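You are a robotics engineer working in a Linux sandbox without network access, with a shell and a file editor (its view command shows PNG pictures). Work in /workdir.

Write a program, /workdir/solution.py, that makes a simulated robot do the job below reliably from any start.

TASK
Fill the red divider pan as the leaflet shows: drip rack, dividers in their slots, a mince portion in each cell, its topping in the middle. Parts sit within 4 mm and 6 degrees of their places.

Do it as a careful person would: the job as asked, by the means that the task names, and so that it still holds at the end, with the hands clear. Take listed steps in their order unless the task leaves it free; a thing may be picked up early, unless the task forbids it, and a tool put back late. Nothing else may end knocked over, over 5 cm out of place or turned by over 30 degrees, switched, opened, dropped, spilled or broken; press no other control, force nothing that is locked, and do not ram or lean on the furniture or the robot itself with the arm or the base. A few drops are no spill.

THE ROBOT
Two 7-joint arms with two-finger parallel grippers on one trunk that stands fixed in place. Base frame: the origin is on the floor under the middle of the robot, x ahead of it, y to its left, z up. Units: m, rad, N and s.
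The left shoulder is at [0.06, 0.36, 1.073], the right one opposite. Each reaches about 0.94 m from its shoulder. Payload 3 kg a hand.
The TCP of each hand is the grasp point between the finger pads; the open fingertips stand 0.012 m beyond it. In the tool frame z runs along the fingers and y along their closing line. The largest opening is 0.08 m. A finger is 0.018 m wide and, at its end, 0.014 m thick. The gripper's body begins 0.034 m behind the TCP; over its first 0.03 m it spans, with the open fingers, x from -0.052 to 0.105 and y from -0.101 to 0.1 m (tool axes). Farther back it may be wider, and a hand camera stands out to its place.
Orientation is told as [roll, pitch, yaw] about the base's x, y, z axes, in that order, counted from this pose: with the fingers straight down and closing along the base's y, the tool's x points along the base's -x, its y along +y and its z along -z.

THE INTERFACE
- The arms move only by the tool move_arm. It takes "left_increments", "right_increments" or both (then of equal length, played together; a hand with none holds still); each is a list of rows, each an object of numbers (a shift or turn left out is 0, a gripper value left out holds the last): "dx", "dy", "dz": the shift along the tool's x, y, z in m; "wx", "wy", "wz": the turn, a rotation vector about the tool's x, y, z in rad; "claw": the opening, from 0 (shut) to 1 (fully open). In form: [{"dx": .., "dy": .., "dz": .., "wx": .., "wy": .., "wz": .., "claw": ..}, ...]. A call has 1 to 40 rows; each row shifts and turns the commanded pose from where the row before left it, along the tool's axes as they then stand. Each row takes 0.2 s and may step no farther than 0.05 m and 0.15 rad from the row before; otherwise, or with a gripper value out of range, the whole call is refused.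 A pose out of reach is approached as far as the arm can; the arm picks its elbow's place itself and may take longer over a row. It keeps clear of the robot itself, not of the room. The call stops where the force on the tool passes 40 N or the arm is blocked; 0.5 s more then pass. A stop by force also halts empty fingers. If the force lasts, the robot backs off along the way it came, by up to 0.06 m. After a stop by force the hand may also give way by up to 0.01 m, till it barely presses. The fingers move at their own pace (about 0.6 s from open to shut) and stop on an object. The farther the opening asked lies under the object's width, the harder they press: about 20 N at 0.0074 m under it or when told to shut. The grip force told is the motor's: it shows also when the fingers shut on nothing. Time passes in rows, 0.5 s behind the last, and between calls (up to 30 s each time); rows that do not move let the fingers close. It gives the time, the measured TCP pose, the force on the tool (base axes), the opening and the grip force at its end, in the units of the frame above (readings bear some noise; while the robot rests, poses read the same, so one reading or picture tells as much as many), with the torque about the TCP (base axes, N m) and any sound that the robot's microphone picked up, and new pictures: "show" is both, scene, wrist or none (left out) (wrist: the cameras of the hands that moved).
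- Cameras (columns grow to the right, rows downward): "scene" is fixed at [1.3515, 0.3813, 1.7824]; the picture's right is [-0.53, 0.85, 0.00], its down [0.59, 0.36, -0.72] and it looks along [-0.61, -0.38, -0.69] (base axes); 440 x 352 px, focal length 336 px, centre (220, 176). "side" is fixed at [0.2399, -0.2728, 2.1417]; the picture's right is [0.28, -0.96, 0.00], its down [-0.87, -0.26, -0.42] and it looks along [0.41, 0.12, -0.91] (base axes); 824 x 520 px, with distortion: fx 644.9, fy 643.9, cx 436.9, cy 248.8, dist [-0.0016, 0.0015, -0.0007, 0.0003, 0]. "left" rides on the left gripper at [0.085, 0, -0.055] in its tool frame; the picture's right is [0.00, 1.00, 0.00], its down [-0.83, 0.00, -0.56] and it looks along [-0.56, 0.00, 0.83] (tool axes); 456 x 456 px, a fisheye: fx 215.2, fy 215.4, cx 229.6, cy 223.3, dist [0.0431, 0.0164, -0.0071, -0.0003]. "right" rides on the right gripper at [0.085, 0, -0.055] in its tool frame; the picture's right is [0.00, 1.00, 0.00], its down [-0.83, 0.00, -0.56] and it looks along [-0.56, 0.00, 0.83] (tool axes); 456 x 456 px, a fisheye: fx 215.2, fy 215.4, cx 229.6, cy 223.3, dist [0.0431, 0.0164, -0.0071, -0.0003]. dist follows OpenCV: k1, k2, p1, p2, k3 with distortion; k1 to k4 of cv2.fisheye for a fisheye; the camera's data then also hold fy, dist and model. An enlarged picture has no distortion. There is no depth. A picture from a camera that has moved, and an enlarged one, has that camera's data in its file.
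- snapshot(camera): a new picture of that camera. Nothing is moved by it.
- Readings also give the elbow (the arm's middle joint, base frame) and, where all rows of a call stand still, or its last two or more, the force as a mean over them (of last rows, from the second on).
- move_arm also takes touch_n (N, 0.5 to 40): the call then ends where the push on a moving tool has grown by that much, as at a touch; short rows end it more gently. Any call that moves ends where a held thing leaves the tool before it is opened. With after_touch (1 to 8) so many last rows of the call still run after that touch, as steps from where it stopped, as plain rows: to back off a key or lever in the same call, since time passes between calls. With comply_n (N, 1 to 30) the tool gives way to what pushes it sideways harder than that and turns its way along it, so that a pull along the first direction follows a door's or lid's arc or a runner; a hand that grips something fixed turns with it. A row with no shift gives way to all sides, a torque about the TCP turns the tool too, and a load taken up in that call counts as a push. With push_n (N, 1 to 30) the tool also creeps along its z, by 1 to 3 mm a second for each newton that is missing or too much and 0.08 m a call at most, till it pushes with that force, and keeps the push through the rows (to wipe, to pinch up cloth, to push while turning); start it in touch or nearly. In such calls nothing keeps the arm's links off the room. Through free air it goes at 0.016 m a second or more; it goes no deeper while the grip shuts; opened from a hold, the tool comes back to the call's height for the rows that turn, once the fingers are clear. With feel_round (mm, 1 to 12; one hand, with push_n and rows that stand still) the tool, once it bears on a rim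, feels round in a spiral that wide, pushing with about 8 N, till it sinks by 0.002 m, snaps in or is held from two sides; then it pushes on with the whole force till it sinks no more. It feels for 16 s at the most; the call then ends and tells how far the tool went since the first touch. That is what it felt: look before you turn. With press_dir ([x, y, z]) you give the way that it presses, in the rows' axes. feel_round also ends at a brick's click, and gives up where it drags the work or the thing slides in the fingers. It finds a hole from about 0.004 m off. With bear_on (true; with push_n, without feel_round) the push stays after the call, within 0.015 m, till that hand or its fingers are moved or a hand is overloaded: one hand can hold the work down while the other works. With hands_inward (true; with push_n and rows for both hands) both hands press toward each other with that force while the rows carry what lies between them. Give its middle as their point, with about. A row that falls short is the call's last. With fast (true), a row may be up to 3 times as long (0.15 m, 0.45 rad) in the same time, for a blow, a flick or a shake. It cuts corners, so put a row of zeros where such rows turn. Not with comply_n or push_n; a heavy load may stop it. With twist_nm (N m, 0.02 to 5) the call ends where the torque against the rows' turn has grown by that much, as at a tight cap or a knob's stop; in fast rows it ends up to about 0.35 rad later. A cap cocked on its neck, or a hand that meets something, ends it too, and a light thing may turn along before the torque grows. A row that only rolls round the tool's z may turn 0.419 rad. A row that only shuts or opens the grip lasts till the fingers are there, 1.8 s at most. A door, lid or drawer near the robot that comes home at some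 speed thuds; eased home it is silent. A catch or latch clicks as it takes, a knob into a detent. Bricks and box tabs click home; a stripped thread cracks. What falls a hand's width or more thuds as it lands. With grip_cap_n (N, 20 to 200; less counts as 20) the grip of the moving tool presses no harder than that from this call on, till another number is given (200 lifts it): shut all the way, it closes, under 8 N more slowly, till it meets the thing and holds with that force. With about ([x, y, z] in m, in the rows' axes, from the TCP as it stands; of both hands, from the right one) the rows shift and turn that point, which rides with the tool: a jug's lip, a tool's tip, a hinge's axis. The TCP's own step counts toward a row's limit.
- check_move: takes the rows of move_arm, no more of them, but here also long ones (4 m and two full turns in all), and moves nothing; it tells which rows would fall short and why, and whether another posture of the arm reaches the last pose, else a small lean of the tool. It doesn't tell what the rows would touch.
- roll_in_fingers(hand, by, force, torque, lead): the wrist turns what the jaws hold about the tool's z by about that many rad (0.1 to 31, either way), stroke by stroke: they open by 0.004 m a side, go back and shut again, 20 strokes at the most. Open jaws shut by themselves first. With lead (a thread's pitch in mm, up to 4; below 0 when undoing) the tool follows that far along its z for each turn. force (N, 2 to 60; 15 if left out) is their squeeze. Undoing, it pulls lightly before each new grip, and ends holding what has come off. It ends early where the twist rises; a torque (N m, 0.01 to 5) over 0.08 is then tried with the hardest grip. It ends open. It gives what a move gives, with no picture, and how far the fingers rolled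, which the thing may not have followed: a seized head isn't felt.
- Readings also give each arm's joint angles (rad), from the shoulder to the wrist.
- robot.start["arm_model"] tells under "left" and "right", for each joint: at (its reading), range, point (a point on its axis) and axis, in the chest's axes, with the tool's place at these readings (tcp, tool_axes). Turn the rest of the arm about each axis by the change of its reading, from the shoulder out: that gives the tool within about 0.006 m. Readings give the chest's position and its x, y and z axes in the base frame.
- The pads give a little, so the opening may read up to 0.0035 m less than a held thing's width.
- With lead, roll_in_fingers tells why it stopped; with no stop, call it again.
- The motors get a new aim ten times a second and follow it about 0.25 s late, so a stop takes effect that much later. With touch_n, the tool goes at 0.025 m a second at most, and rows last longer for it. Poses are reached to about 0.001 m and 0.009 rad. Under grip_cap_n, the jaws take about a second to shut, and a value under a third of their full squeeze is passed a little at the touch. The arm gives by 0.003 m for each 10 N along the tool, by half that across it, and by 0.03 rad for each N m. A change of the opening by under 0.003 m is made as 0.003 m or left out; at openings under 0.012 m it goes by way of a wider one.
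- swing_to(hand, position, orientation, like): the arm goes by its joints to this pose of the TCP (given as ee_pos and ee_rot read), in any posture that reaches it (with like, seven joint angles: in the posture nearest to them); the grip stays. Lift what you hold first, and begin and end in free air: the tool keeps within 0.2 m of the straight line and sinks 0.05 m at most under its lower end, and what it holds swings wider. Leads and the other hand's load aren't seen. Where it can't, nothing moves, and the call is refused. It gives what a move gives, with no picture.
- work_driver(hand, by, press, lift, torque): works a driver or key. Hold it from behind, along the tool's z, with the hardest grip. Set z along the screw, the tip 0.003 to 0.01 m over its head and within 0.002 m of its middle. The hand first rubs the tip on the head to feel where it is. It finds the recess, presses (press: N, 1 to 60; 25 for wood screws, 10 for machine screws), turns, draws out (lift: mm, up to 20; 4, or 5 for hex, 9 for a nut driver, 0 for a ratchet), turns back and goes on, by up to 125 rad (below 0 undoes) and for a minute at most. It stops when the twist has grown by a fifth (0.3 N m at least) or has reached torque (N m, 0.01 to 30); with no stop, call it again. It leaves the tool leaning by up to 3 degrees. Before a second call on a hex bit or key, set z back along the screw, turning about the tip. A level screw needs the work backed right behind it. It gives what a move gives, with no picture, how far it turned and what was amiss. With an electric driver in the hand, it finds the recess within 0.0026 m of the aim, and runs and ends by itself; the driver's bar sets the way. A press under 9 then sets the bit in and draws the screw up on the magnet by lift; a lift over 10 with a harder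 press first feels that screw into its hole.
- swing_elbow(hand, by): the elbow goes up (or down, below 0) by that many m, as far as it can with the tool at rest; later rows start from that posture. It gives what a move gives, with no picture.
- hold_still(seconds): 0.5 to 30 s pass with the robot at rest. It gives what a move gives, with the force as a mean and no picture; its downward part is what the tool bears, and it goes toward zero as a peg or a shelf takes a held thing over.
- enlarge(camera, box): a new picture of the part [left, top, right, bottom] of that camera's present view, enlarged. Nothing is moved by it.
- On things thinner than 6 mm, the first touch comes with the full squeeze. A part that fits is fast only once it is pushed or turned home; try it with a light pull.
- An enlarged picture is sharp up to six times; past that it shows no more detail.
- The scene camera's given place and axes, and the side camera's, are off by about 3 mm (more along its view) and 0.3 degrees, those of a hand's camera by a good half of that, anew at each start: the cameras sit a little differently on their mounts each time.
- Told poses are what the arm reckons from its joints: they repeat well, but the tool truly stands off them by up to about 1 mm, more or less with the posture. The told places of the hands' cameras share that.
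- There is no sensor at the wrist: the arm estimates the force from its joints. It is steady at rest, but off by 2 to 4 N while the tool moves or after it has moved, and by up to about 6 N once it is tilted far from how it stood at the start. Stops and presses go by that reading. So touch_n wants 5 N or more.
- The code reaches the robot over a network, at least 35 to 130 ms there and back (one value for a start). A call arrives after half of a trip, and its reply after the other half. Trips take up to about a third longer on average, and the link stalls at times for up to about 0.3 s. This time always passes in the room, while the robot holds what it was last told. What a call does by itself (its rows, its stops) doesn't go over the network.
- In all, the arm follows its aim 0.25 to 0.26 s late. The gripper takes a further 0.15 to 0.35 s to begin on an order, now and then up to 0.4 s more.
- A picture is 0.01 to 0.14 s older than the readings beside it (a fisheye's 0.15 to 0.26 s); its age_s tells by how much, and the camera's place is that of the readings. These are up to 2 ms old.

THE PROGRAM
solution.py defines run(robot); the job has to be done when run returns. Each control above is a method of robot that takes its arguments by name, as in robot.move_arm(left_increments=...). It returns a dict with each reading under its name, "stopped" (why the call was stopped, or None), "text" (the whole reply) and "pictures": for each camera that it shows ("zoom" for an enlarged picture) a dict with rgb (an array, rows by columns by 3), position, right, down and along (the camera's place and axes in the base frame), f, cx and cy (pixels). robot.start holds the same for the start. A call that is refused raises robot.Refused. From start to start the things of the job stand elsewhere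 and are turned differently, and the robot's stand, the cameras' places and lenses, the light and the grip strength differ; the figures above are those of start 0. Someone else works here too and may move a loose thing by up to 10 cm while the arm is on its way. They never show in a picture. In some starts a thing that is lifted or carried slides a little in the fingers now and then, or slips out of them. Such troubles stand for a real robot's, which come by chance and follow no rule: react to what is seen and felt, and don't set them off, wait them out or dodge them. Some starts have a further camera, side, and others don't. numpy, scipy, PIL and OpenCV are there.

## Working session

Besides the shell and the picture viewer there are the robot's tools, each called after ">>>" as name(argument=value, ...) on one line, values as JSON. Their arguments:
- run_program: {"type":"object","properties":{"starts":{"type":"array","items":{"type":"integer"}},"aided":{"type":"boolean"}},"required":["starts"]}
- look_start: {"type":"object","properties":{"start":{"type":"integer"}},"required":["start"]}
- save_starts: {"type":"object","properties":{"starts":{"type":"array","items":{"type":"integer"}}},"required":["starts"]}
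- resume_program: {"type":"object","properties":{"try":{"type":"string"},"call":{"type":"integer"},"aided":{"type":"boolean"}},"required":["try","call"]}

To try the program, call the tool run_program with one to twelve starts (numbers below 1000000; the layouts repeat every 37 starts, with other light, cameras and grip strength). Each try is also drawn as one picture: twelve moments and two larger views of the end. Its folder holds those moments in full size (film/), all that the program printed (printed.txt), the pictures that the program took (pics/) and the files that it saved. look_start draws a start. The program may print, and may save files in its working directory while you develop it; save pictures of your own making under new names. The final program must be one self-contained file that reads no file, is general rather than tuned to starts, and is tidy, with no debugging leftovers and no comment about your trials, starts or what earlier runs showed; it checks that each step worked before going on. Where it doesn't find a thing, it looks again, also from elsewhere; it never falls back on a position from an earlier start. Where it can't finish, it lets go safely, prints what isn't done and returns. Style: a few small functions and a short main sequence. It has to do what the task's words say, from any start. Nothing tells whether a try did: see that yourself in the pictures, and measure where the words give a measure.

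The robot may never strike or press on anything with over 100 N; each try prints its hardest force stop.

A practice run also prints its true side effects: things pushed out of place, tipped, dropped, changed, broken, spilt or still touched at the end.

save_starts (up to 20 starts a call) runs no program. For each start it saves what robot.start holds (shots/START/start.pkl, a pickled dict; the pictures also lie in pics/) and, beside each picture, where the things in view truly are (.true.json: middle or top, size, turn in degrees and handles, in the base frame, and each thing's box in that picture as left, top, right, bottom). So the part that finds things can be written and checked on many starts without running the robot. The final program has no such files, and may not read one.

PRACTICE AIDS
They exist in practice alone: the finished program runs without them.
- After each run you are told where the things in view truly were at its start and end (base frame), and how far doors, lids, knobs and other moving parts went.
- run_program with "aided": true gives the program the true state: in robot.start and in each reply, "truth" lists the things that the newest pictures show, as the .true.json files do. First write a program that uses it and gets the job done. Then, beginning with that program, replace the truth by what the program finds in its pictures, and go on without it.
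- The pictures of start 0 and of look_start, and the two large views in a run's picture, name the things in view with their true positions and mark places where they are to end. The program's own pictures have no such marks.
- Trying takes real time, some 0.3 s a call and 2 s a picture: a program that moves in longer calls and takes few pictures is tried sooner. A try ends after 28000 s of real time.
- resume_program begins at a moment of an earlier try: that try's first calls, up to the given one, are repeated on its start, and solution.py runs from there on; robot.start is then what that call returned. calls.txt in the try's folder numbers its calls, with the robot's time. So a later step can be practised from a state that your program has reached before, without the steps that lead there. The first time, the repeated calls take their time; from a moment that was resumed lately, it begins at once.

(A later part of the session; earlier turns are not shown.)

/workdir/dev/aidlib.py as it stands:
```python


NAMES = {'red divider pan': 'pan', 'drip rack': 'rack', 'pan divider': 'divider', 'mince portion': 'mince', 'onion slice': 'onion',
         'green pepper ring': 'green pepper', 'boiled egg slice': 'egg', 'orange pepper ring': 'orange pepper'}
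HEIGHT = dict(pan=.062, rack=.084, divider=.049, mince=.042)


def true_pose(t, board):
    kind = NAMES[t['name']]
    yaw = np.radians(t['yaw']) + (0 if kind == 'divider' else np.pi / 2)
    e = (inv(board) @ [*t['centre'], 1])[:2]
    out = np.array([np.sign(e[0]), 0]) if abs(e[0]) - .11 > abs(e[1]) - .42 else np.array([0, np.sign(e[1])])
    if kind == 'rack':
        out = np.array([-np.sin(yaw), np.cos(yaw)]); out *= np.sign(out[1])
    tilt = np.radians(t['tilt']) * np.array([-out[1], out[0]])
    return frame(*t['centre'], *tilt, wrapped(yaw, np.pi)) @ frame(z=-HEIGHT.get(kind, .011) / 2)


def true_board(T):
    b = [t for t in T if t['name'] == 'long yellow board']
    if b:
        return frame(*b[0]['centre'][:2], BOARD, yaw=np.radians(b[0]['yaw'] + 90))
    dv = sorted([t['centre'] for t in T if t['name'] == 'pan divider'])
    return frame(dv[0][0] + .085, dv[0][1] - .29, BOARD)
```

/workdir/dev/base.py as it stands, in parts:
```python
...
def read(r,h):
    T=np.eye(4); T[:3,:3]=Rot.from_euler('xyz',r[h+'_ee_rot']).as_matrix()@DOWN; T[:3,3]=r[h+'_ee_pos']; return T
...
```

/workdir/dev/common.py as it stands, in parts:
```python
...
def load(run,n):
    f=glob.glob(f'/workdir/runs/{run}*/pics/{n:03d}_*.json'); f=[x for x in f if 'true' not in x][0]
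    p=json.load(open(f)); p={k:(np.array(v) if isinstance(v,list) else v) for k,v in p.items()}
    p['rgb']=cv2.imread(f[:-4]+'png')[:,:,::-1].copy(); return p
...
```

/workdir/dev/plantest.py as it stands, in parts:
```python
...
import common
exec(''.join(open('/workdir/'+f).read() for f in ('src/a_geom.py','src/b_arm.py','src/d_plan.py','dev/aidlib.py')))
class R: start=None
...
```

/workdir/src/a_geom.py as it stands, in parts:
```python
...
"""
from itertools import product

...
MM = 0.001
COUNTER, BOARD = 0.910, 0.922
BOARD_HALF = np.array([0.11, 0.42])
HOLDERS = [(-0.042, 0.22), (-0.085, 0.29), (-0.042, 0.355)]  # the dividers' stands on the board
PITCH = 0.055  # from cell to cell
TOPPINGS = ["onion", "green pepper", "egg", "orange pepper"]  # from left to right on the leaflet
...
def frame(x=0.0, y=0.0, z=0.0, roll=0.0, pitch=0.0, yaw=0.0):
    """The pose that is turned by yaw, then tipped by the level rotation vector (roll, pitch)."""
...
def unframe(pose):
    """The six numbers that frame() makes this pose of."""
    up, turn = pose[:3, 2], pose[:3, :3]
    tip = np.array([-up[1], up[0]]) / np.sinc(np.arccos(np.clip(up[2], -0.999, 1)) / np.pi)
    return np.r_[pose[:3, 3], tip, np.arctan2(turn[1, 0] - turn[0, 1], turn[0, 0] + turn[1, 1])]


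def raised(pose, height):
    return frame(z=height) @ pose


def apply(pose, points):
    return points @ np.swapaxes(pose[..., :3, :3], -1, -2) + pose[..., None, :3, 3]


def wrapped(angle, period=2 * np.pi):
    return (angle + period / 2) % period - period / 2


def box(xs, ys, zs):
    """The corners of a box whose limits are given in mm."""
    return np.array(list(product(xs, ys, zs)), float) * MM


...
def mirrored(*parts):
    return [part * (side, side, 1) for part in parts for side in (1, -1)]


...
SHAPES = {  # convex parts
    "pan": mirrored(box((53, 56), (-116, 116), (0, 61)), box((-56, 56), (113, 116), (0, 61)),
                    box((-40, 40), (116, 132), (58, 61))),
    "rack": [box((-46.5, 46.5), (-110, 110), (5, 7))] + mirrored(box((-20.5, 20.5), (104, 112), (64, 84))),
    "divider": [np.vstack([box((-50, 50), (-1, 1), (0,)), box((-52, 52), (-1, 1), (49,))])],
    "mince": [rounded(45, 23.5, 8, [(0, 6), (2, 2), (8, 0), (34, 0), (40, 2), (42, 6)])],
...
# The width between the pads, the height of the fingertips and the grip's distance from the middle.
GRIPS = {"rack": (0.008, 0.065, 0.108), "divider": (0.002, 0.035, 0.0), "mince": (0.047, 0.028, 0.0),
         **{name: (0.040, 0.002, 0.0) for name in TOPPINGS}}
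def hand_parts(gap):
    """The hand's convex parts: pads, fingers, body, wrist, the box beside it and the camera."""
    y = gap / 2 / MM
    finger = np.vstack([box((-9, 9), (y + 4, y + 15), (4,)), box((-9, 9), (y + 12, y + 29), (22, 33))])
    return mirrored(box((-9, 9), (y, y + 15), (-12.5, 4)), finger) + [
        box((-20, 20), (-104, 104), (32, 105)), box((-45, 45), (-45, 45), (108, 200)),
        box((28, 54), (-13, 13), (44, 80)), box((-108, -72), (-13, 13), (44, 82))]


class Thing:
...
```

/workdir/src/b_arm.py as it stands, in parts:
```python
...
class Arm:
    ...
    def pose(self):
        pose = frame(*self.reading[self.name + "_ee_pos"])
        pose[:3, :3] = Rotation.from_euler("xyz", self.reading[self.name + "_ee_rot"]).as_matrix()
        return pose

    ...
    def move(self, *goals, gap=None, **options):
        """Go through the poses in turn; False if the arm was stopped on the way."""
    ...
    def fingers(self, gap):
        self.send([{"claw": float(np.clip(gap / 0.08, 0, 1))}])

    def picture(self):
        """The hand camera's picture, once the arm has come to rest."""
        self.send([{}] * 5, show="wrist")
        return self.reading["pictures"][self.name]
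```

```bash
cd /workdir; python - <<'E'
import re
s=open('src/a_geom.py').read()
s=s.replace('''    finger = np.vstack([box((-9, 9), (y + 4, y + 15), (4,)), box((-9, 9), (y + 12, y + 29), (22, 33))])
    return mirrored(box((-9, 9), (y, y + 15), (-12.5, 4)), finger) + [
''','''    finger = np.vstack([box((-9, 9), (y, y + 14.5), (-12.5,)), box((-10, 10), (y, y + 26), (21,))])
    return mirrored(finger, box((-11, 11), (y + 10, y + 26), (21, 33))) + [
''').replace("pads, fingers, body","fingers, body").replace("from itertools import product","from functools import lru_cache\nfrom itertools import product")
s=s.replace('"mince": (0.047, 0.028, 0.0)','"mince": (0.047, 0.029, 0.0)')
open('src/a_geom.py','w').write(s)
E
cat > src/d_plan.py <<'E'


# ---------------------------------------------------------------- planning grips

@lru_cache
def hand_points(gap):
    """Points all over the hand's undersides and flanks."""
    points = []
    for part in hand_parts(gap):
        low, high = part[part[:, 2] == part[:, 2].min()], part[part[:, 2] == part[:, 2].max()]
        for share in (0, 0.15, 0.4, 0.7, 1):
            level = low + share * (high - low)
            xs, ys = (np.linspace(a, b, int((b - a) / 0.006) + 2) for a, b in zip(level.min(0)[:2], level.max(0)[:2]))
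            flank = share > 0 and np.ptp(xs) > 0.023
            points += product(xs[[0, -1]] if flank else xs, ys, level[:1, 2])
    return np.array(points)


class Relief:
    """How high things stand on and around the board, on a grid of 1 mm."""
    CORNER, SIZE = np.array([0.3, -0.6]), (900, 1500)

    def __init__(self, board, things):
        self.board = board
        heights = np.full(self.SIZE, COUNTER, np.float32)
        parts = [apply(board, box((-110, 110), (-420, 420), (0,)))]
        parts += [apply(board @ frame(x, y), box((-8, 8), (-58, 58), (12,))) for x, y in HOLDERS]
        parts += [part for thing in things for part in thing.parts()]
        for part in sorted(parts, key=lambda part: part[:, 2].max()):
            outline = cv2.convexHull(np.column_stack(self.cells(part)[::-1]).astype(np.int32))
            cv2.fillConvexPoly(heights, outline, part[:, 2].max())
        self.grown = np.stack([cv2.dilate(heights, cv2.getStructuringElement(cv2.MORPH_ELLIPSE, (2 * mm + 1,) * 2))
                               for mm in (1, 4, 8)])

    def cells(self, points):
        cells = np.clip(np.rint((points[..., :2] - self.CORNER) / MM), 0, np.subtract(self.SIZE, 1)).astype(int)
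        return cells[..., 0], cells[..., 1]

    def overlap(self, points):
        """How far the points would have to rise to be clear of things by 1, by 4 and by 8 mm all round."""
        rows, columns = self.cells(points)
        return np.maximum((self.grown[:, rows, columns] - points[..., 2]).max(-1), 0)

    def risk(self, points):
        """How deep the points reach behind and beside the board, where other kitchen things stand."""
        local = apply(inv(self.board), points[..., ::5, :])
        outside = np.maximum(local[..., 0] - BOARD_HALF[0], abs(local[..., 1]) - BOARD_HALF[1])
        return np.maximum(np.minimum(2 * (outside - 0.03), 0.2) - local[..., 2], 0).max(-1)


def holds(kind):
    """The ways to hold a thing, as poses of the hand in its frame: leaning more or less about the closing line."""
    _, tips, offset = GRIPS[kind]
    leans = np.radians([0, 10, -10, 20, -20, 30, -30, 40, -40])
    return np.array([frame(0, y, tips + 0.0125 * np.cos(lean) + 0.009 * abs(np.sin(lean)), pitch=lean)
                     for y in {offset, -offset} for lean in leans])


def turns(kind, skew=0.0, roll=0.0):
    """The turns under which a thing looks the same, each followed by a misfit about the grip."""
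    count = 24 if kind in TOPPINGS else 2
    lift = frame(z=GRIPS[kind][1])
    return np.array([lift @ frame(yaw=2 * np.pi * k / count + skew) @ frame(roll=roll) @ inv(lift)
                     for k in range(count)])


def effort(arms, poses, rise):
    """For each arm, what it costs to come straight down by rise into these poses; infinite out of reach."""
    above = poses.copy()
    above[..., 2, 3] += rise
    lean, costs = np.arccos(np.clip(poses[..., 2, 2], -1, 1)), []
    for arm in arms:
        span, twist = np.maximum(arm.span(poses), arm.span(above)), abs(arm.twist(poses))
        cost = 4 * lean ** 2 + 0.1 * twist ** 2 + 3 * (np.maximum(span - 0.675, 0) / 0.04) ** 2
        costs.append(np.where((span < arm.REACH) & (twist < arm.TWIST) & (lean < 0.9), cost, np.inf))
    return np.array(costs)


def cheapest(options):
    """From (costs[arm, hold, turn], poses[hold, turn], opening) options, the best three for each arm and hold."""
    costs = np.concatenate([cost for cost, _, _ in options], 2)
    poses = np.concatenate([pose for _, pose, _ in options], 1)
    gaps = np.concatenate([np.full(cost.shape[2], gap) for cost, _, gap in options])
    best = costs.argmin(2)
    return costs.min(2), poses[np.arange(len(poses)), best], gaps[best]


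def ways_to_take(arms, kind, pose, relief, rough=True):
    """Cost, hand pose and opening for each arm and hold. A rough grip turns the mince as the fingers close."""
    misfits = product((0, 0.3, -0.3, 0.6, -0.6), (0, 0.3, -0.3)) if rough and kind == "mince" else [(0, 0)]
    options = []
    for (skew, roll), (spare, price) in product(misfits, ((0.016, 0), (0.008, 1))):
        gap = min(GRIPS[kind][0] / np.cos(skew) + 0.018 * abs(np.tan(skew)) + 0.02 * abs(roll) + spare, 0.08)
        poses = pose @ turns(kind, skew, roll) @ holds(kind)[:, None]
        points = apply(poses, hand_points(gap))
        touching, close, near = relief.overlap(points)
        cost = 100 * (touching > 0) + 1000 * touching + 2 * (close > 0) + (near > 0) + 30 * relief.risk(points)
        options.append((effort(arms, poses, 0.035) + cost + price + 16 * abs(skew) + 25 * abs(roll), poses, gap))
    return cheapest(options)


def ways_to_put(arms, kind, goal, relief, grips=None):
    """Cost, hand pose and opening for each arm and hold, with the hand as low as it can go over the goal."""
    grips, gap, options = holds(kind) if grips is None else grips, GRIPS[kind][0] + 0.008, []
    for roll in (0, 0.08, -0.08) if kind == "mince" else (0,):
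        poses = goal @ turns(kind, roll=roll) @ grips[:, None]
        points = apply(poses, hand_points(gap)) - (0, 0, MM)
        drop, close, _ = relief.overlap(points)
        poses[..., 2, 3] += drop
        cost = (200 if kind == "mince" else 500) * drop + (close > drop + MM) + 30 * relief.risk(points)
        rise = np.maximum(BOARD + 0.068 - goal[2, 3] - drop, 0.01)
        options.append((effort(arms, poses, rise) + cost + 25 * abs(roll), poses, gap))
    return cheapest(options)


def stopovers(kind, relief):
    """Free places on the board, those first that lie nearest to both shoulders."""
    footprint = np.array(list(product(np.linspace(-1, 1, 13), np.linspace(-1, 1, 9), [1])))
    footprint = footprint * (*SHAPES[kind][0].max(0)[:2], MM)
    places = np.array([relief.board @ frame(x, y, yaw=yaw) for x, y, yaw in product(
        np.arange(-0.08, 0.09, 0.02), np.arange(-0.38, 0.39, 0.02),
        np.arange(6 if kind == "mince" else 1) * np.pi / 6)])
    points = apply(places, footprint)
    on_board = (abs(apply(inv(relief.board), points)[..., :2]) < BOARD_HALF - 0.003).all((1, 2))
    places = places[on_board & (relief.overlap(points)[2] == 0)]
    return places[np.argsort(np.hypot(places[:, 0, 3] - 0.06, abs(places[:, 1, 3]) + 0.36))]


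def route(arms, kind, pose, goal, relief):
    """The cost of getting a thing to its goal, and its next stop: the goal, or a stopover that suits an arm better."""
    take, put = ways_to_take(arms, kind, pose, relief)[0], ways_to_put(arms, kind, goal, relief)[0]
    routes = [((take + put).min(), goal)]
    if routes[0][0] > take.min() + put.min() + 5 and kind not in ("rack", "divider"):
        for place in stopovers(kind, relief)[:120:2]:
            first = take + ways_to_put(arms, kind, place, relief)[0]
            second = ways_to_take(arms, kind, place, relief, rough=False)[0] + put
            routes.append((first.min() + second.min() + 4, place))
    return min(routes, key=lambda option: option[0])
E
cat > src/e_job.py <<'E'


# ---------------------------------------------------------------- the job

class Kitchen:
    def __init__(self, robot):
        self.arms = [Arm(robot, "left", 1), Arm(robot, "right", -1)]
        self.board, self.pan, self.things, self.placed = None, None, [], []

    def relief(self, without=None):
        return Relief(self.board, [thing for thing in self.things if thing is not without])

    def travel(self, arm, pose, height=0.15, **options):
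        """Go up, across and down to the pose, with the other arm out of the way."""
        for other in self.arms:
            if other is not arm:
                self.park(other)
        over = [raised(end, max(BOARD + height - end[2, 3], 0)) for end in (arm.pose, pose)]
        near = norm(pose[:2, 3] - arm.pose[:2, 3]) < 0.03 and abs(arm.twist(pose) - arm.twist(arm.pose)) < 0.3
        return arm.move(pose, **options) if near else arm.move(*over, pose, **options)

    def park(self, arm):
        home = frame(0.42, 0.4 * arm.side, 1.2)
        if norm(arm.pose[:3, 3] - home[:3, 3]) > 0.02:
            arm.move(raised(arm.pose, max(BOARD + 0.17 - arm.pose[2, 3], 0)), home)

    def choose_grip(self, thing, goal, arms):
        relief = self.relief(thing)
        cost, poses, gaps = ways_to_take(arms, thing.kind, thing.pose, relief)
        cost = cost + ways_to_put(arms, thing.kind, goal, relief)[0]
        best = np.unravel_index(cost.argmin(), cost.shape)
        note("grip", thing.kind, arms[best[0]].name, round(cost[best], 1), unframe(poses[best])[3:].round(2), gaps[best].round(3))
        return arms[best[0]], holds(thing.kind)[best[1]], poses[best], gaps[best]

    def take(self, thing, goal):
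        """Look at the thing twice on the way down, grip it and lift it. Gives the arm and its hold, or None."""
        arm, hold, grip, gap = self.choose_grip(thing, goal, self.arms)
        self.travel(arm, raised(grip, 0.09), gap=gap)
        views = [self.view(arm, "hover", thing)]
        before = thing.pose
        if not self.measure(thing, views) or norm(thing.pose[:3, 3] - before[:3, 3]) > 0.015:
            return None
        arm, hold, grip, gap = self.choose_grip(thing, goal, [arm])
        self.travel(arm, raised(grip, 0.035), gap=gap)
        views.append(self.view(arm, "pre", thing))
        before = thing.pose
        if not self.measure(thing, views) or norm(thing.pose[:3, 3] - before[:3, 3]) > 0.015:
            return None
        grip = thing.pose @ inv(before) @ grip
        up = frame(*thing.pose[:3, 2] * 0.025) @ grip
        arm.move(up)
        if arm.move(grip, touch_n=8):
            width = GRIPS[thing.kind][0]
            arm.fingers(width - 0.003 if width > 0.02 else 0)
            note("closed", arm.gap, arm.squeeze)
            if abs(arm.gap - width) < 0.005 and arm.squeeze > 1:
                hold = inv(thing.pose) @ arm.pose if norm((inv(thing.pose) @ grip)[:3, 1]) < 0 else hold
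                if arm.move(up, raised(grip, 0.06)):
                    return arm, hold
        note("take failed", arm.reading["stopped"], arm.gap, arm.squeeze)
        arm.fingers(gap)
        arm.move(raised(arm.pose, 0.06))
        return None

    def put(self, arm, thing, hold, goal):
        """Carry the thing to goal(), lower it under the camera's eye and let it go there."""
        relief, held = self.relief(thing), True
        for clearance in (0.095, 0.095, 0.068, 0.068):
            _, poses, gaps = ways_to_put([arm], thing.kind, goal(), relief, hold[None])
            release = poses[0, 0]
            over = raised(release, max(BOARD + clearance - (release @ inv(hold))[2, 3], 0.008))
            held = self.travel(arm, over, 0.11 + hold[2, 3], **({"touch_n": 6} if clearance < 0.09 else {}))
            view = self.view(arm, f"held{clearance}", thing)
            hold = self.measure_held(arm, thing, hold, view) if held else None
            if hold is None:
                note("lost", arm.reading["stopped"], arm.gap, arm.squeeze)
                break
        else:
            release = ways_to_put([arm], thing.kind, goal(), relief, hold[None])[1][0, 0]
            arm.move(frame(*release[:2, 3], arm.pose[2, 3]) @ frame(*-release[:3, 3]) @ release)
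            arm.move(release, touch_n=6)
            note("down", thing.kind, "short", round((arm.pose[2, 3] - release[2, 3]) / MM, 1), "drop",
                 round(((release @ inv(hold))[2, 3] - goal()[2, 3]) / MM), arm.reading["stopped"])
        arm.fingers(gaps[0, 0])
        arm.move(raised(arm.pose, 0.015), touch_n=6)
        arm.move(raised(arm.pose, 0.05))
        thing.pose = goal()
        return self.measure(thing, [self.view(arm, "after", thing)])

    def fill(self, kind, cell, height):
        """Bring a thing of this kind to its place in the pan; True once it is seen to sit there."""
        def goal():
            return self.pan.pose @ frame(0, cell * PITCH, height)

        for _ in range(5):
            loose = [thing for thing in self.things if thing.kind == kind and thing not in self.placed]
            (cost, stop), thing = min(((route(self.arms, kind, thing.pose, goal(), self.relief(thing)), thing)
                                       for thing in loose), key=lambda option: option[0][0])
            direct = np.allclose(stop, goal())
            taken = self.take(thing, stop)
            if taken:
                self.put(*taken[:1], thing, taken[1], goal if direct else lambda: stop)
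                if direct:
                    off = unframe(inv(goal()) @ thing.pose)
                    note("PUT", kind, cell, (off[:3] / MM).round(1), np.degrees([*off[3:5], wrapped(off[5], np.pi)]).round(), "t", self.arms[0].reading["time_s"])
                    if norm(off[:3]) < 0.02:
                        self.placed.append(thing)
                        return True
                else:
                    continue
            self.survey()
        return False


STEPS = ([("rack", 0, 0.002)] + [("divider", slot, 0.009) for slot in (-1, 0, 1)]
         + [("mince", cell, 0.009) for cell in (1.5, 0.5, -0.5, -1.5)]
         + [(name, 1.5 - index, 0.051) for index, name in enumerate(TOPPINGS)])
E
cat > dev/aid1.py <<'E'


import pickle
LOG = []
def note(*a): print(*a)
def things_of(r):
    t = r['truth']
    return t['things'] if isinstance(t, dict) else t


class Aided(Kitchen):
    def view(self, arm, label, thing=None):
        p = arm.picture(); T = things_of(arm.reading)
        LOG.append(dict(label=label, kind=thing and thing.kind, guess=thing and thing.pose, pic=dict(p, rgb=cv2.imencode('.png', p['rgb'])[1]), truth=T, arm=arm.name, pose=arm.pose, gap=arm.gap,
                        things=[(t.kind, t.pose) for t in self.things], board=self.board))
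        return T

    def survey(self):
        if self.board is None:
            self.board = true_board(things_of(self.arms[0].robot.start))
        T = []
        for arm in self.arms:
            self.travel(arm, self.board @ frame(-.02, .21 * arm.side, .25), gap=.08)
            T += [t for t in self.view(arm, 'survey') if t['name'] in NAMES and not any(t['centre'] == u['centre'] for u in T)]
        new = [Thing(NAMES[t['name']], true_pose(t, self.board)) for t in T]
        new = [t for t in new if not any(p.kind == t.kind and norm(p.pose[:3, 3] - t.pose[:3, 3]) < .02 for p in self.placed)]
        self.things = new + self.placed
        self.pan = [t for t in self.things if t.kind == 'pan'][0]

    def measure(self, thing, views):
        c = [true_pose(t, self.board) for t in views[-1] if NAMES.get(t['name']) == thing.kind]
        if not c: return False
        P = min(c, key=lambda P: norm(P[:3, 3] - thing.pose[:3, 3]))
        M = turns(thing.kind); P = max(P @ M, key=lambda Q: np.trace(Q[:3, :3].T @ thing.pose[:3, :3]))
        d = norm(P[:3, 3] - thing.pose[:3, 3])
        if d > .008: note('MOVED', thing.kind, ((P - thing.pose)[:3, 3] / MM).round())
        thing.pose = P
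        return True

    def measure_held(self, arm, thing, hold, view):
        self.measure(self.pan, [view])
        G = arm.pose @ inv(hold) @ frame(z=HEIGHT.get(thing.kind, .011) / 2)
        c = [t for t in view if NAMES.get(t['name']) == thing.kind]
        t = min(c, key=lambda t: norm(t['centre'] - G[:3, 3])); d = t['centre'] - G[:3, 3]
        if norm(d) > .003 or t['tilt'] > 2: note('SLID', thing.kind, (d / MM).round(1), t['tilt'])
        return None if norm(d) > .02 else inv(frame(*d) @ arm.pose @ inv(hold)) @ arm.pose


def run(robot):
    kitchen = Aided(robot)
    try:
        kitchen.survey()
        for step in STEPS:
            if not kitchen.fill(*step):
                print('not done', step); break
        kitchen.survey()
    finally:
        pickle.dump(LOG, open('log.pkl', 'wb'))
E
cat src/a_geom.py src/b_arm.py src/d_plan.py src/e_job.py dev/aidlib.py dev/aid1.py > solution.py; python -c "import solution"
```

```text
(no output)
```

>>> run_program(starts=[0], aided=true)

```text
start 0: the program crashed; ended at 37 s after 17 calls; force stops 0; side effects: lp rack is still touched; picture: runs/010_start0/film.png
truly, at the start (base frame, m): red divider pan middle [0.74, 0.135, 0.953], turned -90.0 degrees; drip rack middle [0.765, 0.41, 0.964], turned -90.0 degrees; pan divider middle [0.673, 0.465, 0.946], turned -90.0 degrees; pan divider middle [0.673, 0.33, 0.946], turned -90.0 degrees; pan divider middle [0.63, 0.4, 0.946], turned -90.0 degrees; mince portion middle [0.765, -0.052, 0.943], turned -88.0 degrees; onion slice middle [0.685, -0.214, 0.927], turned -7.0 degrees; mince portion middle [0.765, -0.128, 0.943], turned -93.0 degrees; green pepper ring middle [0.632, 0.203, 0.927], turned 77.0 degrees; mince portion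 middle [0.647, -0.112, 0.943], turned 96.0 degrees; boiled egg slice middle [0.627, -0.318, 0.924], turned -17.0 degrees; mince portion middle [0.765, -0.28, 0.943], turned -91.0 degrees; orange pepper ring middle [0.632, 0.104, 0.927], turned 108.0 degrees; long yellow board middle [0.715, 0.11, 0.922], turned -90.0 degrees
truly, at the end (base frame, m): red divider pan middle [0.74, 0.135, 0.953], turned -90.0 degrees; drip rack middle [0.742, 0.135, 1.058], turned -90.0 degrees; pan divider middle [0.673, 0.465, 0.946], turned -90.0 degrees; pan divider middle [0.673, 0.33, 0.946], turned -90.0 degrees; pan divider middle [0.63, 0.4, 0.946], turned -90.0 degrees; mince portion middle [0.765, -0.052, 0.943], turned -88.0 degrees; onion slice middle [0.685, -0.214, 0.927], turned -7.0 degrees; mince portion middle [0.765, -0.128, 0.943], turned -93.0 degrees; green pepper ring middle [0.632, 0.203, 0.927], turned 77.0 degrees; mince portion middle [0.647, -0.112, 0.943], turned 96.0 degrees; boiled egg slice middle [0.627, -0.318, 0.924], turned -17.0 degrees; mince portion middle [0.765, -0.28, 0.943], turned -91.0 degrees; orange pepper ring middle [0.632, 0.104, 0.927], turned 108.0 degrees; long yellow board middle [0.715, 0.11, 0.922], turned -90.0 degrees; loaf tin middle [1.024, 0.12, 0.948], turned -118.0 degrees; meatloaf mix middle [1.024, 0.121, 0.934]
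grip rack left 0.5 [-0.   -0.17  0.  ] 0.024
grip rack left 0.5 [-0.   -0.17  0.  ] 0.024
closed 0.008 20.1
Traceback (most recent call last):
  File "solution.py", line 516, in run
    if not kitchen.fill(*step):
           ~~~~~~~~~~~~^^^^^^^
  File "solution.py", line 423, in fill
    self.put(*taken[:1], thing, taken[1], goal if direct else lambda: stop)
    ~~~~~~~~^^^^^^^^^^^^^^^^^^^^^^^^^^^^^^^^^^^^^^^^^^^^^^^^^^^^^^^^^^^^^^^
  File "solution.py", line 395, in put
    hold = self.measure_held(arm, thing, hold, view) if held else None
           ~~~~~~~~~~~~~~~~~^^^^^^^^^^^^^^^^^^^^^^^^
  File "solution.py", line 503, in measure_held
    self.measure(self.pan, [view])
    ~~~~~~~~~~~~^^^^^^^^^^^^^^^^^^
  File "solution.py", line 496, in measure
    M = turns(thing.kind); P = max(P @ M, key=lambda Q: np.trace(Q[:3, :3].T @ thing.pose[:3, :3]))
  File "solution.py", line 245, in turns
    lift = frame(z=GRIPS[kind][1])
                   ~~~~~^^^^^^
KeyError: 'pan'
```

```bash
cd /workdir; sed -i 's/M = turns(thing.kind); P/M = turns("mince" if thing.kind == "pan" else thing.kind); P/' dev/aid1.py
sed -i 's/^def note(\*a): print(\*a)/def note(*a): print(*a, file=open("notes.txt", "a"))/' dev/aid1.py
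cat src/a_geom.py src/b_arm.py src/d_plan.py src/e_job.py dev/aidlib.py dev/aid1.py > solution.py
```

```text
(no output)
```

>>> run_program(starts=[0,1,3], aided=true)

```text
start 0: the program ran to its end; ended at 478 s after 252 calls; force stops 0; side effects: none; picture: runs/011_start0/film.png
truly, at the start (base frame, m): red divider pan middle [0.74, 0.135, 0.953], turned -90.0 degrees; drip rack middle [0.765, 0.41, 0.964], turned -90.0 degrees; pan divider middle [0.673, 0.465, 0.946], turned -90.0 degrees; pan divider middle [0.673, 0.33, 0.946], turned -90.0 degrees; pan divider middle [0.63, 0.4, 0.946], turned -90.0 degrees; mince portion middle [0.765, -0.052, 0.943], turned -88.0 degrees; onion slice middle [0.685, -0.214, 0.927], turned -7.0 degrees; mince portion middle [0.765, -0.128, 0.943], turned -93.0 degrees; green pepper ring middle [0.632, 0.203, 0.927], turned 77.0 degrees; mince portion middle [0.647, -0.112, 0.943], turned 96.0 degrees; boiled egg slice middle [0.627, -0.318, 0.924], turned -17.0 degrees; mince portion middle [0.765, -0.28, 0.943], turned -91.0 degrees; orange pepper ring middle [0.632, 0.104, 0.927], turned 108.0 degrees; long yellow board middle [0.715, 0.11, 0.922], turned -90.0 degrees
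truly, at the end (base frame, m): red divider pan middle [0.74, 0.135, 0.953], turned -90.0 degrees; drip rack middle [0.741, 0.136, 0.968], turned -90.0 degrees; pan divider middle [0.74, 0.189, 0.959], turned 0.0 degrees; pan divider middle [0.74, 0.081, 0.959], turned 0.0 degrees; pan divider middle [0.74, 0.135, 0.959], turned 0.0 degrees; mince portion middle [0.741, 0.061, 1.0], turned -90.0 degrees; onion slice middle [0.685, -0.214, 0.927], turned -7.0 degrees; mince portion middle [0.74, 0.107, 0.956], turned -90.0 degrees; green pepper ring middle [0.632, 0.203, 0.927], turned 77.0 degrees; mince portion middle [0.74, 0.217, 0.956], turned 90.0 degrees; boiled egg slice middle [0.627, -0.318, 0.924], turned -17.0 degrees; mince portion middle [0.739, 0.163, 0.956], turned -90.0 degrees; orange pepper ring middle [0.632, 0.104, 0.927], turned 108.0 degrees; long yellow board middle [0.715, 0.11, 0.922], turned -90.0 degrees; wooden spatula middle [0.99, -0.21, 0.916], turned -6.0 degrees
not done ('mince', -1.5, 0.009)

start 1: the program ran to its end; ended at 534 s after 294 calls; force stops 0; side effects: none; picture: runs/011_start1/film.png
truly, at the start (base frame, m): red divider pan middle [0.685, 0.068, 0.953], turned 91.0 degrees; drip rack middle [0.793, 0.43, 0.96], turned 108.0 degrees; pan divider middle [0.673, 0.415, 0.946], turned -90.0 degrees; pan divider middle [0.673, 0.28, 0.946], turned -90.0 degrees; pan divider middle [0.63, 0.35, 0.946], turned -90.0 degrees; mince portion middle [0.765, -0.102, 0.943], turned -88.0 degrees; onion slice middle [0.679, -0.298, 0.927], turned 159.0 degrees; mince portion middle [0.765, -0.178, 0.943], turned -93.0 degrees; green pepper ring middle [0.798, 0.113, 0.927], turned 128.0 degrees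; mince portion middle [0.765, -0.254, 0.943], turned -89.0 degrees; boiled egg slice middle [0.591, -0.264, 0.922], turned -17.0 degrees; mince portion middle [0.765, -0.33, 0.943], turned -91.0 degrees; orange pepper ring middle [0.797, -0.037, 0.927], turned -37.0 degrees; long yellow board middle [0.715, 0.06, 0.922], turned -90.0 degrees; bamboo lid middle [0.968, 0.402, 1.014], turned -85.0 degrees; trivet middle [0.675, -0.53, 0.919], turned -85.0 degrees
truly, at the end (base frame, m): red divider pan middle [0.685, 0.068, 0.953], turned 91.0 degrees; drip rack middle [0.686, 0.066, 0.968], turned 91.0 degrees; pan divider middle [0.685, 0.122, 0.959], turned 1.0 degrees; pan divider middle [0.685, 0.013, 0.959], turned 1.0 degrees; pan divider middle [0.684, 0.067, 0.959], turned 1.0 degrees; mince portion middle [0.686, 0.038, 0.956], turned -89.0 degrees; onion slice middle [0.683, 0.152, 0.982], turned -149.0 degrees; mince portion middle [0.686, -0.014, 0.956], turned -89.0 degrees; green pepper ring middle [0.685, 0.095, 0.982], turned 46.0 degrees; mince portion middle [0.683, 0.147, 0.956], turned -89.0 degrees; boiled egg slice middle [0.685, 0.042, 0.982], turned 76.0 degrees; mince portion middle [0.685, 0.092, 0.956], turned -89.0 degrees; orange pepper ring middle [0.687, -0.014, 0.982], turned -135.0 degrees; long yellow board middle [0.715, 0.06, 0.922], turned -90.0 degrees; wooden spatula middle [0.99, -0.26, 0.916], turned -6.0 degrees

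start 3: the program ran to its end; ended at 554 s after 282 calls; force stops 1, the hardest at 44 N; side effects: none; picture: runs/011_start3/film.png
truly, at the start (base frame, m): red divider pan middle [0.79, 0.085, 0.953], turned -90.0 degrees; drip rack middle [0.845, 0.45, 0.96], turned -108.0 degrees; pan divider middle [0.723, 0.415, 0.946], turned -90.0 degrees; pan divider middle [0.723, 0.28, 0.946], turned -90.0 degrees; pan divider middle [0.68, 0.35, 0.946], turned -90.0 degrees; mince portion middle [0.896, -0.087, 0.937], turned -9.0 degrees; onion slice middle [0.669, -0.284, 0.927], turned -14.0 degrees; mince portion middle [0.815, -0.178, 0.943], turned -93.0 degrees; green pepper ring middle [0.705, -0.102, 0.927], turned -90.0 degrees; mince portion middle [0.848, -0.28, 0.943], turned 34.0 degrees; boiled egg slice middle [0.642, -0.084, 0.923], turned 9.0 degrees; mince portion middle [0.674, -0.382, 0.937], turned 82.0 degrees; orange pepper ring middle [0.676, -0.168, 0.927], turned 20.0 degrees; long yellow board middle [0.765, 0.06, 0.922], turned -90.0 degrees
truly, at the end (base frame, m): red divider pan middle [0.808, 0.085, 0.953], turned -84.0 degrees; drip rack middle [0.806, 0.087, 0.968], turned 96.0 degrees; pan divider middle [0.8, 0.14, 0.959], turned 6.0 degrees; pan divider middle [0.813, 0.031, 0.959], turned 6.0 degrees; pan divider middle [0.807, 0.086, 0.959], turned 6.0 degrees; mince portion middle [0.896, -0.087, 0.937], turned -9.0 degrees; onion slice middle [0.669, -0.284, 0.927], turned -14.0 degrees; mince portion middle [0.798, 0.167, 0.956], turned -84.0 degrees; green pepper ring middle [0.705, -0.102, 0.927], turned -90.0 degrees; mince portion middle [0.804, 0.113, 0.956], turned 96.0 degrees; boiled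 egg slice middle [0.642, -0.084, 0.923], turned 9.0 degrees; mince portion middle [0.808, 0.056, 0.956], turned 96.0 degrees; orange pepper ring middle [0.676, -0.168, 0.927], turned 20.0 degrees; long yellow board middle [0.765, 0.06, 0.922], turned -90.0 degrees; wooden spatula middle [1.04, -0.26, 0.916], turned -6.0 degrees
truly, parts that move: top drawer slides from 0 (shut) to 475 (open) mm: 0 at the start, 0 to 0 on the way, 0 at the end
not done ('mince', -1.5, 0.009)
```

```bash
cd /workdir; ls runs | tail -3; cat runs/011*/notes.txt | cut -c1-160
```

```text
011_start0
011_start1
011_start3
grip rack left 0.5 [-0.   -0.17  0.  ] 0.024
grip rack left 0.5 [-0.   -0.17  0.  ] 0.024
closed 0.008 20.1
down rack short 1.6 drop 0 None
PUT rack 0 [1. 0. 2.] [-0.  0.  0.] t 54.7
grip divider left 0.4 [-0.    0.   -1.57] 0.018
grip divider left 0.4 [-0.    0.   -1.57] 0.018
closed 0.0018 20.3
down divider short 3.0 drop 1 stopped in row 2 (left hand): the force on the tool changed by as much as was asked; the commanded pose now lies on the row's line
PUT divider -1 [ 0.  -0.   3.5] [-0.  0.  0.] t 92.6
grip divider left 0.4 [-0.    0.   -1.57] 0.018
grip divider left 0.4 [-0.    0.   -1.57] 0.018
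closed 0.0018 19.8
down divider short 2.6 drop 2 stopped in row 2 (left hand): the force on the tool changed by as much as was asked; the commanded pose now lies on the row's line
PUT divider 0 [ 0.  -1.   3.5] [-0.  0.  0.] t 130.4
grip divider left 0.4 [-0.    0.   -1.57] 0.018
grip divider left 0.4 [-0.    0.   -1.57] 0.018
closed 0.0018 20.3
down divider short 2.7 drop 1 None
PUT divider 1 [0.  0.  3.5] [-0.  0.  0.] t 168.9
grip mince left 10.6 [-0.   0.   0.1] 0.063
grip mince left 10.6 [-0.   0.   0.1] 0.063
closed 0.0462 3.7
down mince short -0.1 drop 51 None
PUT mince 1.5 [0.  0.5 4. ] [-0.  0.  0.] t 209.1
grip mince right 9.8 [-0.01 -0.52 -0.02] 0.063
grip mince right 9.8 [-0.01 -0.52 -0.02] 0.063
closed 0.0458 4.2
down mince short 1.0 drop 24 None
PUT mince 0.5 [-1.   0.5  4. ] [-0.  0.  0.] t 214.7
grip mince right 9.0 [-0.02 -0.35 -0.05] 0.055
grip mince right 9.0 [-0.02 -0.35 -0.05] 0.055
closed 0.0458 4.8
down mince short 0.7 drop 25 None
PUT mince -0.5 [0.  0.5 4. ] [-0.  0.  0.] t 214.7
grip mince right 20.3 [ 0.3  -0.17  0.01] 0.069
grip mince right 20.3 [ 0.3  -0.17  0.01] 0.069
closed 0.0465 7.1
SLID mince [-1.3 -2.2 -1.1] 19
SLID mince [ 0.3  0.3 -0.2] 19
lost None 0.0465 7.2
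MOVED mince [ 0. 54.  4.]
PUT mince -1.5 [ 0.  54.5  4. ] [-0.  0.  0.] t 214.7
grip mince left inf [-0.    1.05  0.  ] 0.063
grip mince left inf [-0.    1.05  0.  ] 0.063
closed 0.0441 0.0
take failed None 0.0441 0.0
grip mince left inf [-0.    1.05  0.  ] 0.063
grip mince left inf [-0.    1.05  0.  ] 0.063
closed 0.0441 0.1
take failed None 0.0441 0.1
grip mince left inf [-0.    1.05  0.  ] 0.063
grip mince left inf [-0.    1.05  0.  ] 0.063
closed 0.0441 0.2
take failed None 0.0441 0.2
grip mince left inf [-0.    1.05  0.  ] 0.063
grip mince left inf [-0.    1.05  0.  ] 0.063
closed 0.0441 0.0
take failed None 0.0441 0.0
grip rack left 0.6 [ 0.   -0.18  0.32] 0.024
grip rack left 0.6 [ 0.   -0.18  0.32] 0.024
closed 0.0078 36.6
down rack short 50.9 drop 0 stopped in row 1 (left hand): the force on the tool changed by as much as was asked; the commanded pose now lies on the row's line, 
PUT rack 0 [ 1. -0.  2.] [-0.  0.  0.] t 55.1
grip divider left 0.5 [-0.    0.   -1.57] 0.018
grip divider left 0.5 [-0.    0.   -1.57] 0.018
closed 0.0017 36.8
down divider short 3.2 drop 2 stopped in row 2 (left hand): the force on the tool changed by as much as was asked; the commanded pose now lies on the row's line
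PUT divider -1 [-1.   0.   3.5] [-0.  0.  0.] t 94.1
grip divider left 0.5 [-0.    0.   -1.57] 0.018
grip divider left 0.5 [-0.    0.   -1.57] 0.018
closed 0.0017 37.2
down divider short 2.1 drop 2 stopped in row 2 (left hand): the force on the tool changed by as much as was asked; the commanded pose now lies on the row's line
PUT divider 0 [-1.   0.   3.5] [-0.  0.  0.] t 132.3
grip divider left 0.5 [-0.    0.   -1.57] 0.018
grip divider left 0.5 [-0.    0.   -1.57] 0.018
closed 0.0017 37.3
down divider short 3.2 drop 1 stopped in row 2 (left hand): the force on the tool changed by as much as was asked; the commanded pose now lies on the row's line
PUT divider 1 [ 0.9 -1.   3.5] [-0.  0.  0.] t 171.5
grip mince right 13.5 [ 0.01 -0.35  0.02] 0.055
grip mince right 13.5 [ 0.01 -0.35  0.02] 0.055
closed 0.0456 5.1
down mince short -0.5 drop 50 None
PUT mince 1.5 [-0.6  0.5  4. ] [-0.  0.  0.] t 178.8
grip mince right 5.9 [-0.   -0.17 -0.02] 0.063
grip mince right 5.9 [-0.   -0.17 -0.02] 0.063
closed 0.0454 7.5
down mince short -0.3 drop 25 None
PUT mince 0.5 [0.5 0.5 4. ] [-0.  0.  0.] t 178.8
grip mince right 6.2 [-0.    0.    0.03] 0.063
grip mince right 6.2 [-0.    0.    0.03] 0.063
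closed 0.0452 8.7
down mince short -0.2 drop 24 None
PUT mince -0.5 [ 0.5 -0.5  4. ] [-0.  0.  0.] t 178.8
grip mince right 10.5 [-0.    0.   -0.05] 0.063
grip mince right 10.5 [-0.    0.   -0.05] 0.063
closed 0.0457 5.8
down mince short 0.5 drop 51 None
PUT mince -1.5 [-0.4  0.5  4. ] [-0.  0.  0.] t 178.8
grip onion right 2.7 [ 0.22 -0.27  0.68] 0.056
grip onion right 2.7 [ 0.22 -0.27  0.68] 0.056
closed 0.0382 6.0
down onion short 0.2 drop 4 None
PUT onion 1.5 [-0.5  1.5  3.5] [-0.  0.  0.] t 178.8
grip green pepper left 3.7 [-0.    0.    0.14] 0.056
grip green pepper left 3.7 [-0.    0.    0.14] 0.056
closed 0.0383 5.9
down green pepper short 0.6 drop 5 None
PUT green pepper 0.5 [ 0.5 -0.5  3.5] [-0.  0.  0.] t 400.2
grip egg right 1.9 [-0.04 -0.2   0.22] 0.056
grip egg right 1.9 [-0.04 -0.2   0.22] 0.056
closed 0.0391 8.0
down egg short 0.2 drop 4 None
PUT egg -0.5 [-0.5  1.5  3.5] [-0.  0.  0.] t 404.3
grip orange pepper right 117.4 [ 0.02 -0.17 -3.  ] 0.056
grip orange pepper right 117.4 [ 0.02 -0.17 -3.  ] 0.056
take failed stopped in row 1 (right hand): the force on the tool changed by as much as was asked; the commanded pose now lies on the row's line, as far along as
grip orange pepper right 3.1 [-0.02 -0.17  3.05] 0.056
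grip orange pepper right 3.1 [-0.02 -0.17  3.05] 0.056
closed 0.038 3.5
down orange pepper short 0.4 drop 3 None
PUT orange pepper -1.5 [0.6 0.5 3.5] [-0.  0. -1.] t 469.7
grip rack left 1.3 [-0.05  0.02 -0.31] 0.024
grip rack left 1.3 [-0.05  0.02 -0.31] 0.024
closed 0.0079 29.8
lost None 0.0 21.9
MOVED rack [ 48. 344.  -6.]
PUT rack 0 [ 47.5 343.6  -6. ] [ -2.   1. -18.] t 38.1
grip rack left 1.0 [-0.03  0.01 -0.31] 0.024
grip rack left 1.0 [-0.03  0.01 -0.31] 0.024
closed 0.0078 29.8
down rack short 1.2 drop 0 None
PUT rack 0 [-1. -1.  2.] [-0.  0.  0.] t 92.4
grip divider left 2.6 [-0.17 -0.   -1.57] 0.018
grip divider left 2.6 [-0.17 -0.   -1.57] 0.018
closed 0.0016 29.9
down divider short 2.0 drop 3 stopped in row 2 (left hand): the force on the tool changed by as much as was asked; the commanded pose now lies on the row's line
PUT divider -1 [ 0.  -0.   3.5] [-0.  0.  0.] t 128.6
grip divider left 1.5 [-0.17 -0.   -1.57] 0.018
grip divider left 1.5 [-0.17 -0.   -1.57] 0.018
closed 0.0018 30.2
down divider short 1.4 drop 3 stopped in row 2 (left hand): the force on the tool changed by as much as was asked; the commanded pose now lies on the row's line
PUT divider 0 [0.  0.  3.5] [-0.  0.  0.] t 166.8
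grip divider left 1.3 [-0.    0.   -1.57] 0.018
grip divider left 1.3 [-0.    0.   -1.57] 0.018
closed 0.0018 29.9
down divider short 3.3 drop 1 stopped in row 2 (left hand): the force on the tool changed by as much as was asked; the commanded pose now lies on the row's line
PUT divider 1 [-1.   0.   3.5] [-0.  0.  0.] t 203.6
grip mince right 0.6 [-0.01 -0.17 -0.05] 0.063
grip mince right 0.6 [-0.01 -0.17 -0.05] 0.063
closed 0.0456 5.3
down mince short -0.2 drop 0 None
grip mince left 13.7 [-0.26 -0.45 -0.52] 0.063
grip mince left 13.7 [-0.26 -0.45 -0.52] 0.063
closed 0.0458 4.7
down mince short -0.1 drop 50 None
PUT mince 1.5 [ 0.  -0.5  4. ] [-0.  0.  0.] t 306.2
grip mince right 9.6 [-0.58 -0.39  2.16] 0.063
grip mince right 9.6 [-0.58 -0.39  2.16] 0.063
closed 0.0456 6.0
SLID mince [ 0.4 -0.1 -5.6] 0
down mince short 0.0 drop 18 None
PUT mince 0.5 [0.  0.5 4. ] [-0.  0.  0.] t 311.6
grip mince right 12.9 [ 0.24 -0.52 -0.23] 0.063
grip mince right 12.9 [ 0.23 -0.52 -0.23] 0.063
closed 0.0456 6.0
SLID mince [ 1.2 -0.9 -5.4] 1
down mince short 0.3 drop 19 None
PUT mince -0.5 [-2.  -2.5  4. ] [-0.  0.  0.] t 311.6
grip mince left inf [-0.    0.35  1.41] 0.063
grip mince left inf [-0.    0.35  1.41] 0.063
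take failed stopped in row 1 (left hand): the force on the tool passed its limit at 44 N (the readings are from after the stop); the commanded pose is now the m
grip mince left inf [-0.    0.35  1.41] 0.063
grip mince left inf [-0.    0.35  1.41] 0.063
take failed stopped in row 1 (left hand): the force on the tool changed by as much as was asked; the commanded pose now lies on the row's line, as far along as 
grip mince left 131.2 [-0.1  -0.51 -0.2 ] 0.071
grip mince left 131.2 [-0.1  -0.51 -0.2 ] 0.071
take failed stopped in row 1 (left hand): the force on the tool changed by as much as was asked; the commanded pose now lies on the row's line, as far along as 
grip mince left 131.2 [-0.1  -0.51 -0.2 ] 0.071
grip mince left 131.2 [-0.1  -0.51 -0.2 ] 0.071
take failed stopped in row 1 (left hand): the force on the tool changed by as much as was asked; the commanded pose now lies on the row's line, as far along as 
grip mince left 131.2 [-0.1  -0.51 -0.2 ] 0.071
grip mince left 131.2 [-0.1  -0.51 -0.2 ] 0.071
take failed stopped in row 1 (left hand): the force on the tool changed by as much as was asked; the commanded pose now lies on the row's line, as far along as 
```

```bash
cd /workdir; for s in 0 1 3; do ls -l --time-style=full-iso runs/011_start$s/pics | awk '{print $7}' | sort | sed -n '2p;$p'; ls -l --time-style=full-iso runs/011_start$s/*.* | awk '{print $7,$9,$5}'; done; head -40 runs/011_start3/calls.txt | cut -c1-200
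cat > dev/logs.py <<'E'
import pickle,glob,cv2,numpy as np
def log(run):
    L=pickle.load(open(glob.glob(f'/workdir/runs/{run}/log.pkl')[0],'rb'))
    for e in L:
        e['pic']['rgb']=cv2.imdecode(e['pic']['rgb'],1)
    return L
def sheet(ims,cols,out='/workdir/out/a.png',sc=1):
    ims=[cv2.resize(np.ascontiguousarray(i),None,fx=sc,fy=sc,interpolation=cv2.INTER_CUBIC if sc>1 else cv2.INTER_AREA) for i in ims]
    h,w=max(i.shape[0] for i in ims),max(i.shape[1] for i in ims)
    ims=[np.pad(i,((0,h-i.shape[0]),(0,w-i.shape[1]),(0,0))) for i in ims]
    while len(ims)%cols: ims.append(np.zeros_like(ims[0]))
    cv2.imwrite(out,np.vstack([np.hstack(ims[i:i+cols]) for i in range(0,len(ims),cols)])[:,:,::-1])
def tag(im,t):
    im=im.copy(); cv2.putText(im,t,(3,14),0,.45,(255,255,0),1); return im
if __name__=='__main__':
    import sys
    L=log(sys.argv[1])
    if len(sys.argv)==2: print(' '.join(f"{i}:{e['label']}-{(e['kind'] or '')[:3]}" for i,e in enumerate(L)))
    else: sheet([tag(L[int(i)]['pic']['rgb'][30:380],f"{i} {L[int(i)]['label']} {L[int(i)]['kind']}") for i in sys.argv[2:]],4)
E
python dev/logs.py 011_start0; python dev/logs.py 011_start0 0 1 2 3 4 7 9 10 11 14 51 52 53 54 55 56
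```

```text
00:00:00.000000000
00:00:00.000000000
00:00:00.000000000 runs/011_start0/calls.txt 5126
00:00:00.000000000 runs/011_start0/film.png 1436857
06:02:14.073379268 runs/011_start0/log.pkl 22183855
06:01:29.311145922 runs/011_start0/notes.txt 2517
06:01:51.997379268 runs/011_start0/printed.txt 32
05:48:17.069578241 runs/011_start0/solution.py 25022
00:00:00.000000000
00:00:00.000000000
00:00:00.000000000 runs/011_start1/calls.txt 6010
00:00:00.000000000 runs/011_start1/film.png 1361420
06:05:18.205379268 runs/011_start1/log.pkl 28105313
06:04:45.421379268 runs/011_start1/notes.txt 3362
05:48:15.700763956 runs/011_start1/printed.txt 0
05:48:15.093042121 runs/011_start1/solution.py 25022
00:00:00.000000000
00:00:00.000000000
00:00:00.000000000 runs/011_start3/calls.txt 5758
00:00:00.000000000 runs/011_start3/film.png 1463150
06:05:11.113379268 runs/011_start3/log.pkl 23827680
06:04:22.481830496 runs/011_start3/notes.txt 3668
06:04:43.449379268 runs/011_start3/printed.txt 32
05:48:15.662065513 runs/011_start3/solution.py 25022
1 2.1 s move_arm
2 4.5 s move_arm
3 6.0 s move_arm
4 9.0 s move_arm
5 12.6 s move_arm
6 14.1 s move_arm
7 17.6 s move_arm
8 21.6 s move_arm
9 23.1 s move_arm
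10 24.6 s move_arm
11 26.1 s move_arm
12 26.9 s move_arm
13 28.5 s move_arm
14 29.6 s move_arm
15 30.8 s move_arm
16 31.6 s move_arm
17 33.2 s move_arm
18 34.3 s move_arm
19 35.5 s move_arm
20 36.5 s move_arm
21 38.1 s move_arm
22 40.3 s move_arm
23 41.9 s move_arm
24 44.9 s move_arm
25 48.2 s move_arm
26 49.8 s move_arm
27 53.5 s move_arm
28 57.7 s move_arm
29 59.2 s move_arm
30 60.7 s move_arm
31 62.2 s move_arm
32 63.0 s move_arm
33 64.6 s move_arm
34 65.7 s move_arm
35 66.9 s move_arm
36 73.6 s move_arm
37 75.1 s move_arm
38 75.9 s move_arm
39 77.4 s move_arm
40 79.3 s move_arm
0:survey- 1:survey- 2:hover-rac 3:pre-rac 4:held0.095-rac 5:held0.095-rac 6:held0.068-rac 7:held0.068-rac 8:after-rac 9:hover-div 10:pre-div 11:held0.095-div 12:held0.095-div 13:held0.068-div 14:held0.068-div 15:after-div 16:hover-div 17:pre-div 18:held0.095-div 19:held0.095-div 20:held0.068-div 21:held0.068-div 22:after-div 23:hover-div 24:pre-div 25:held0.095-div 26:held0.095-div 27:held0.068-div 28:held0.068-div 29:after-div 30:hover-min 31:pre-min 32:held0.095-min 33:held0.095-min 34:held0.068-min 35:held0.068-min 36:after-min 37:hover-min 38:pre-min 39:held0.095-min 40:held0.095-min 41:held0.068-min 42:held0.068-min 43:after-min 44:hover-min 45:pre-min 46:held0.095-min 47:held0.095-min 48:held0.068-min 49:held0.068-min 50:after-min 51:hover-min 52:pre-min 53:held0.095-min 54:held0.095-min 55:held0.068-min 56:after-min 57:survey- 58:survey- 59:hover-min 60:pre-min 61:survey- 62:survey- 63:hover-min 64:pre-min 65:survey- 66:survey- 67:hover-min 68:pre-min 69:survey- 70:survey- 71:hover-min 72:pre-min 73:survey- 74:survey- 75:survey- 76:survey-
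```

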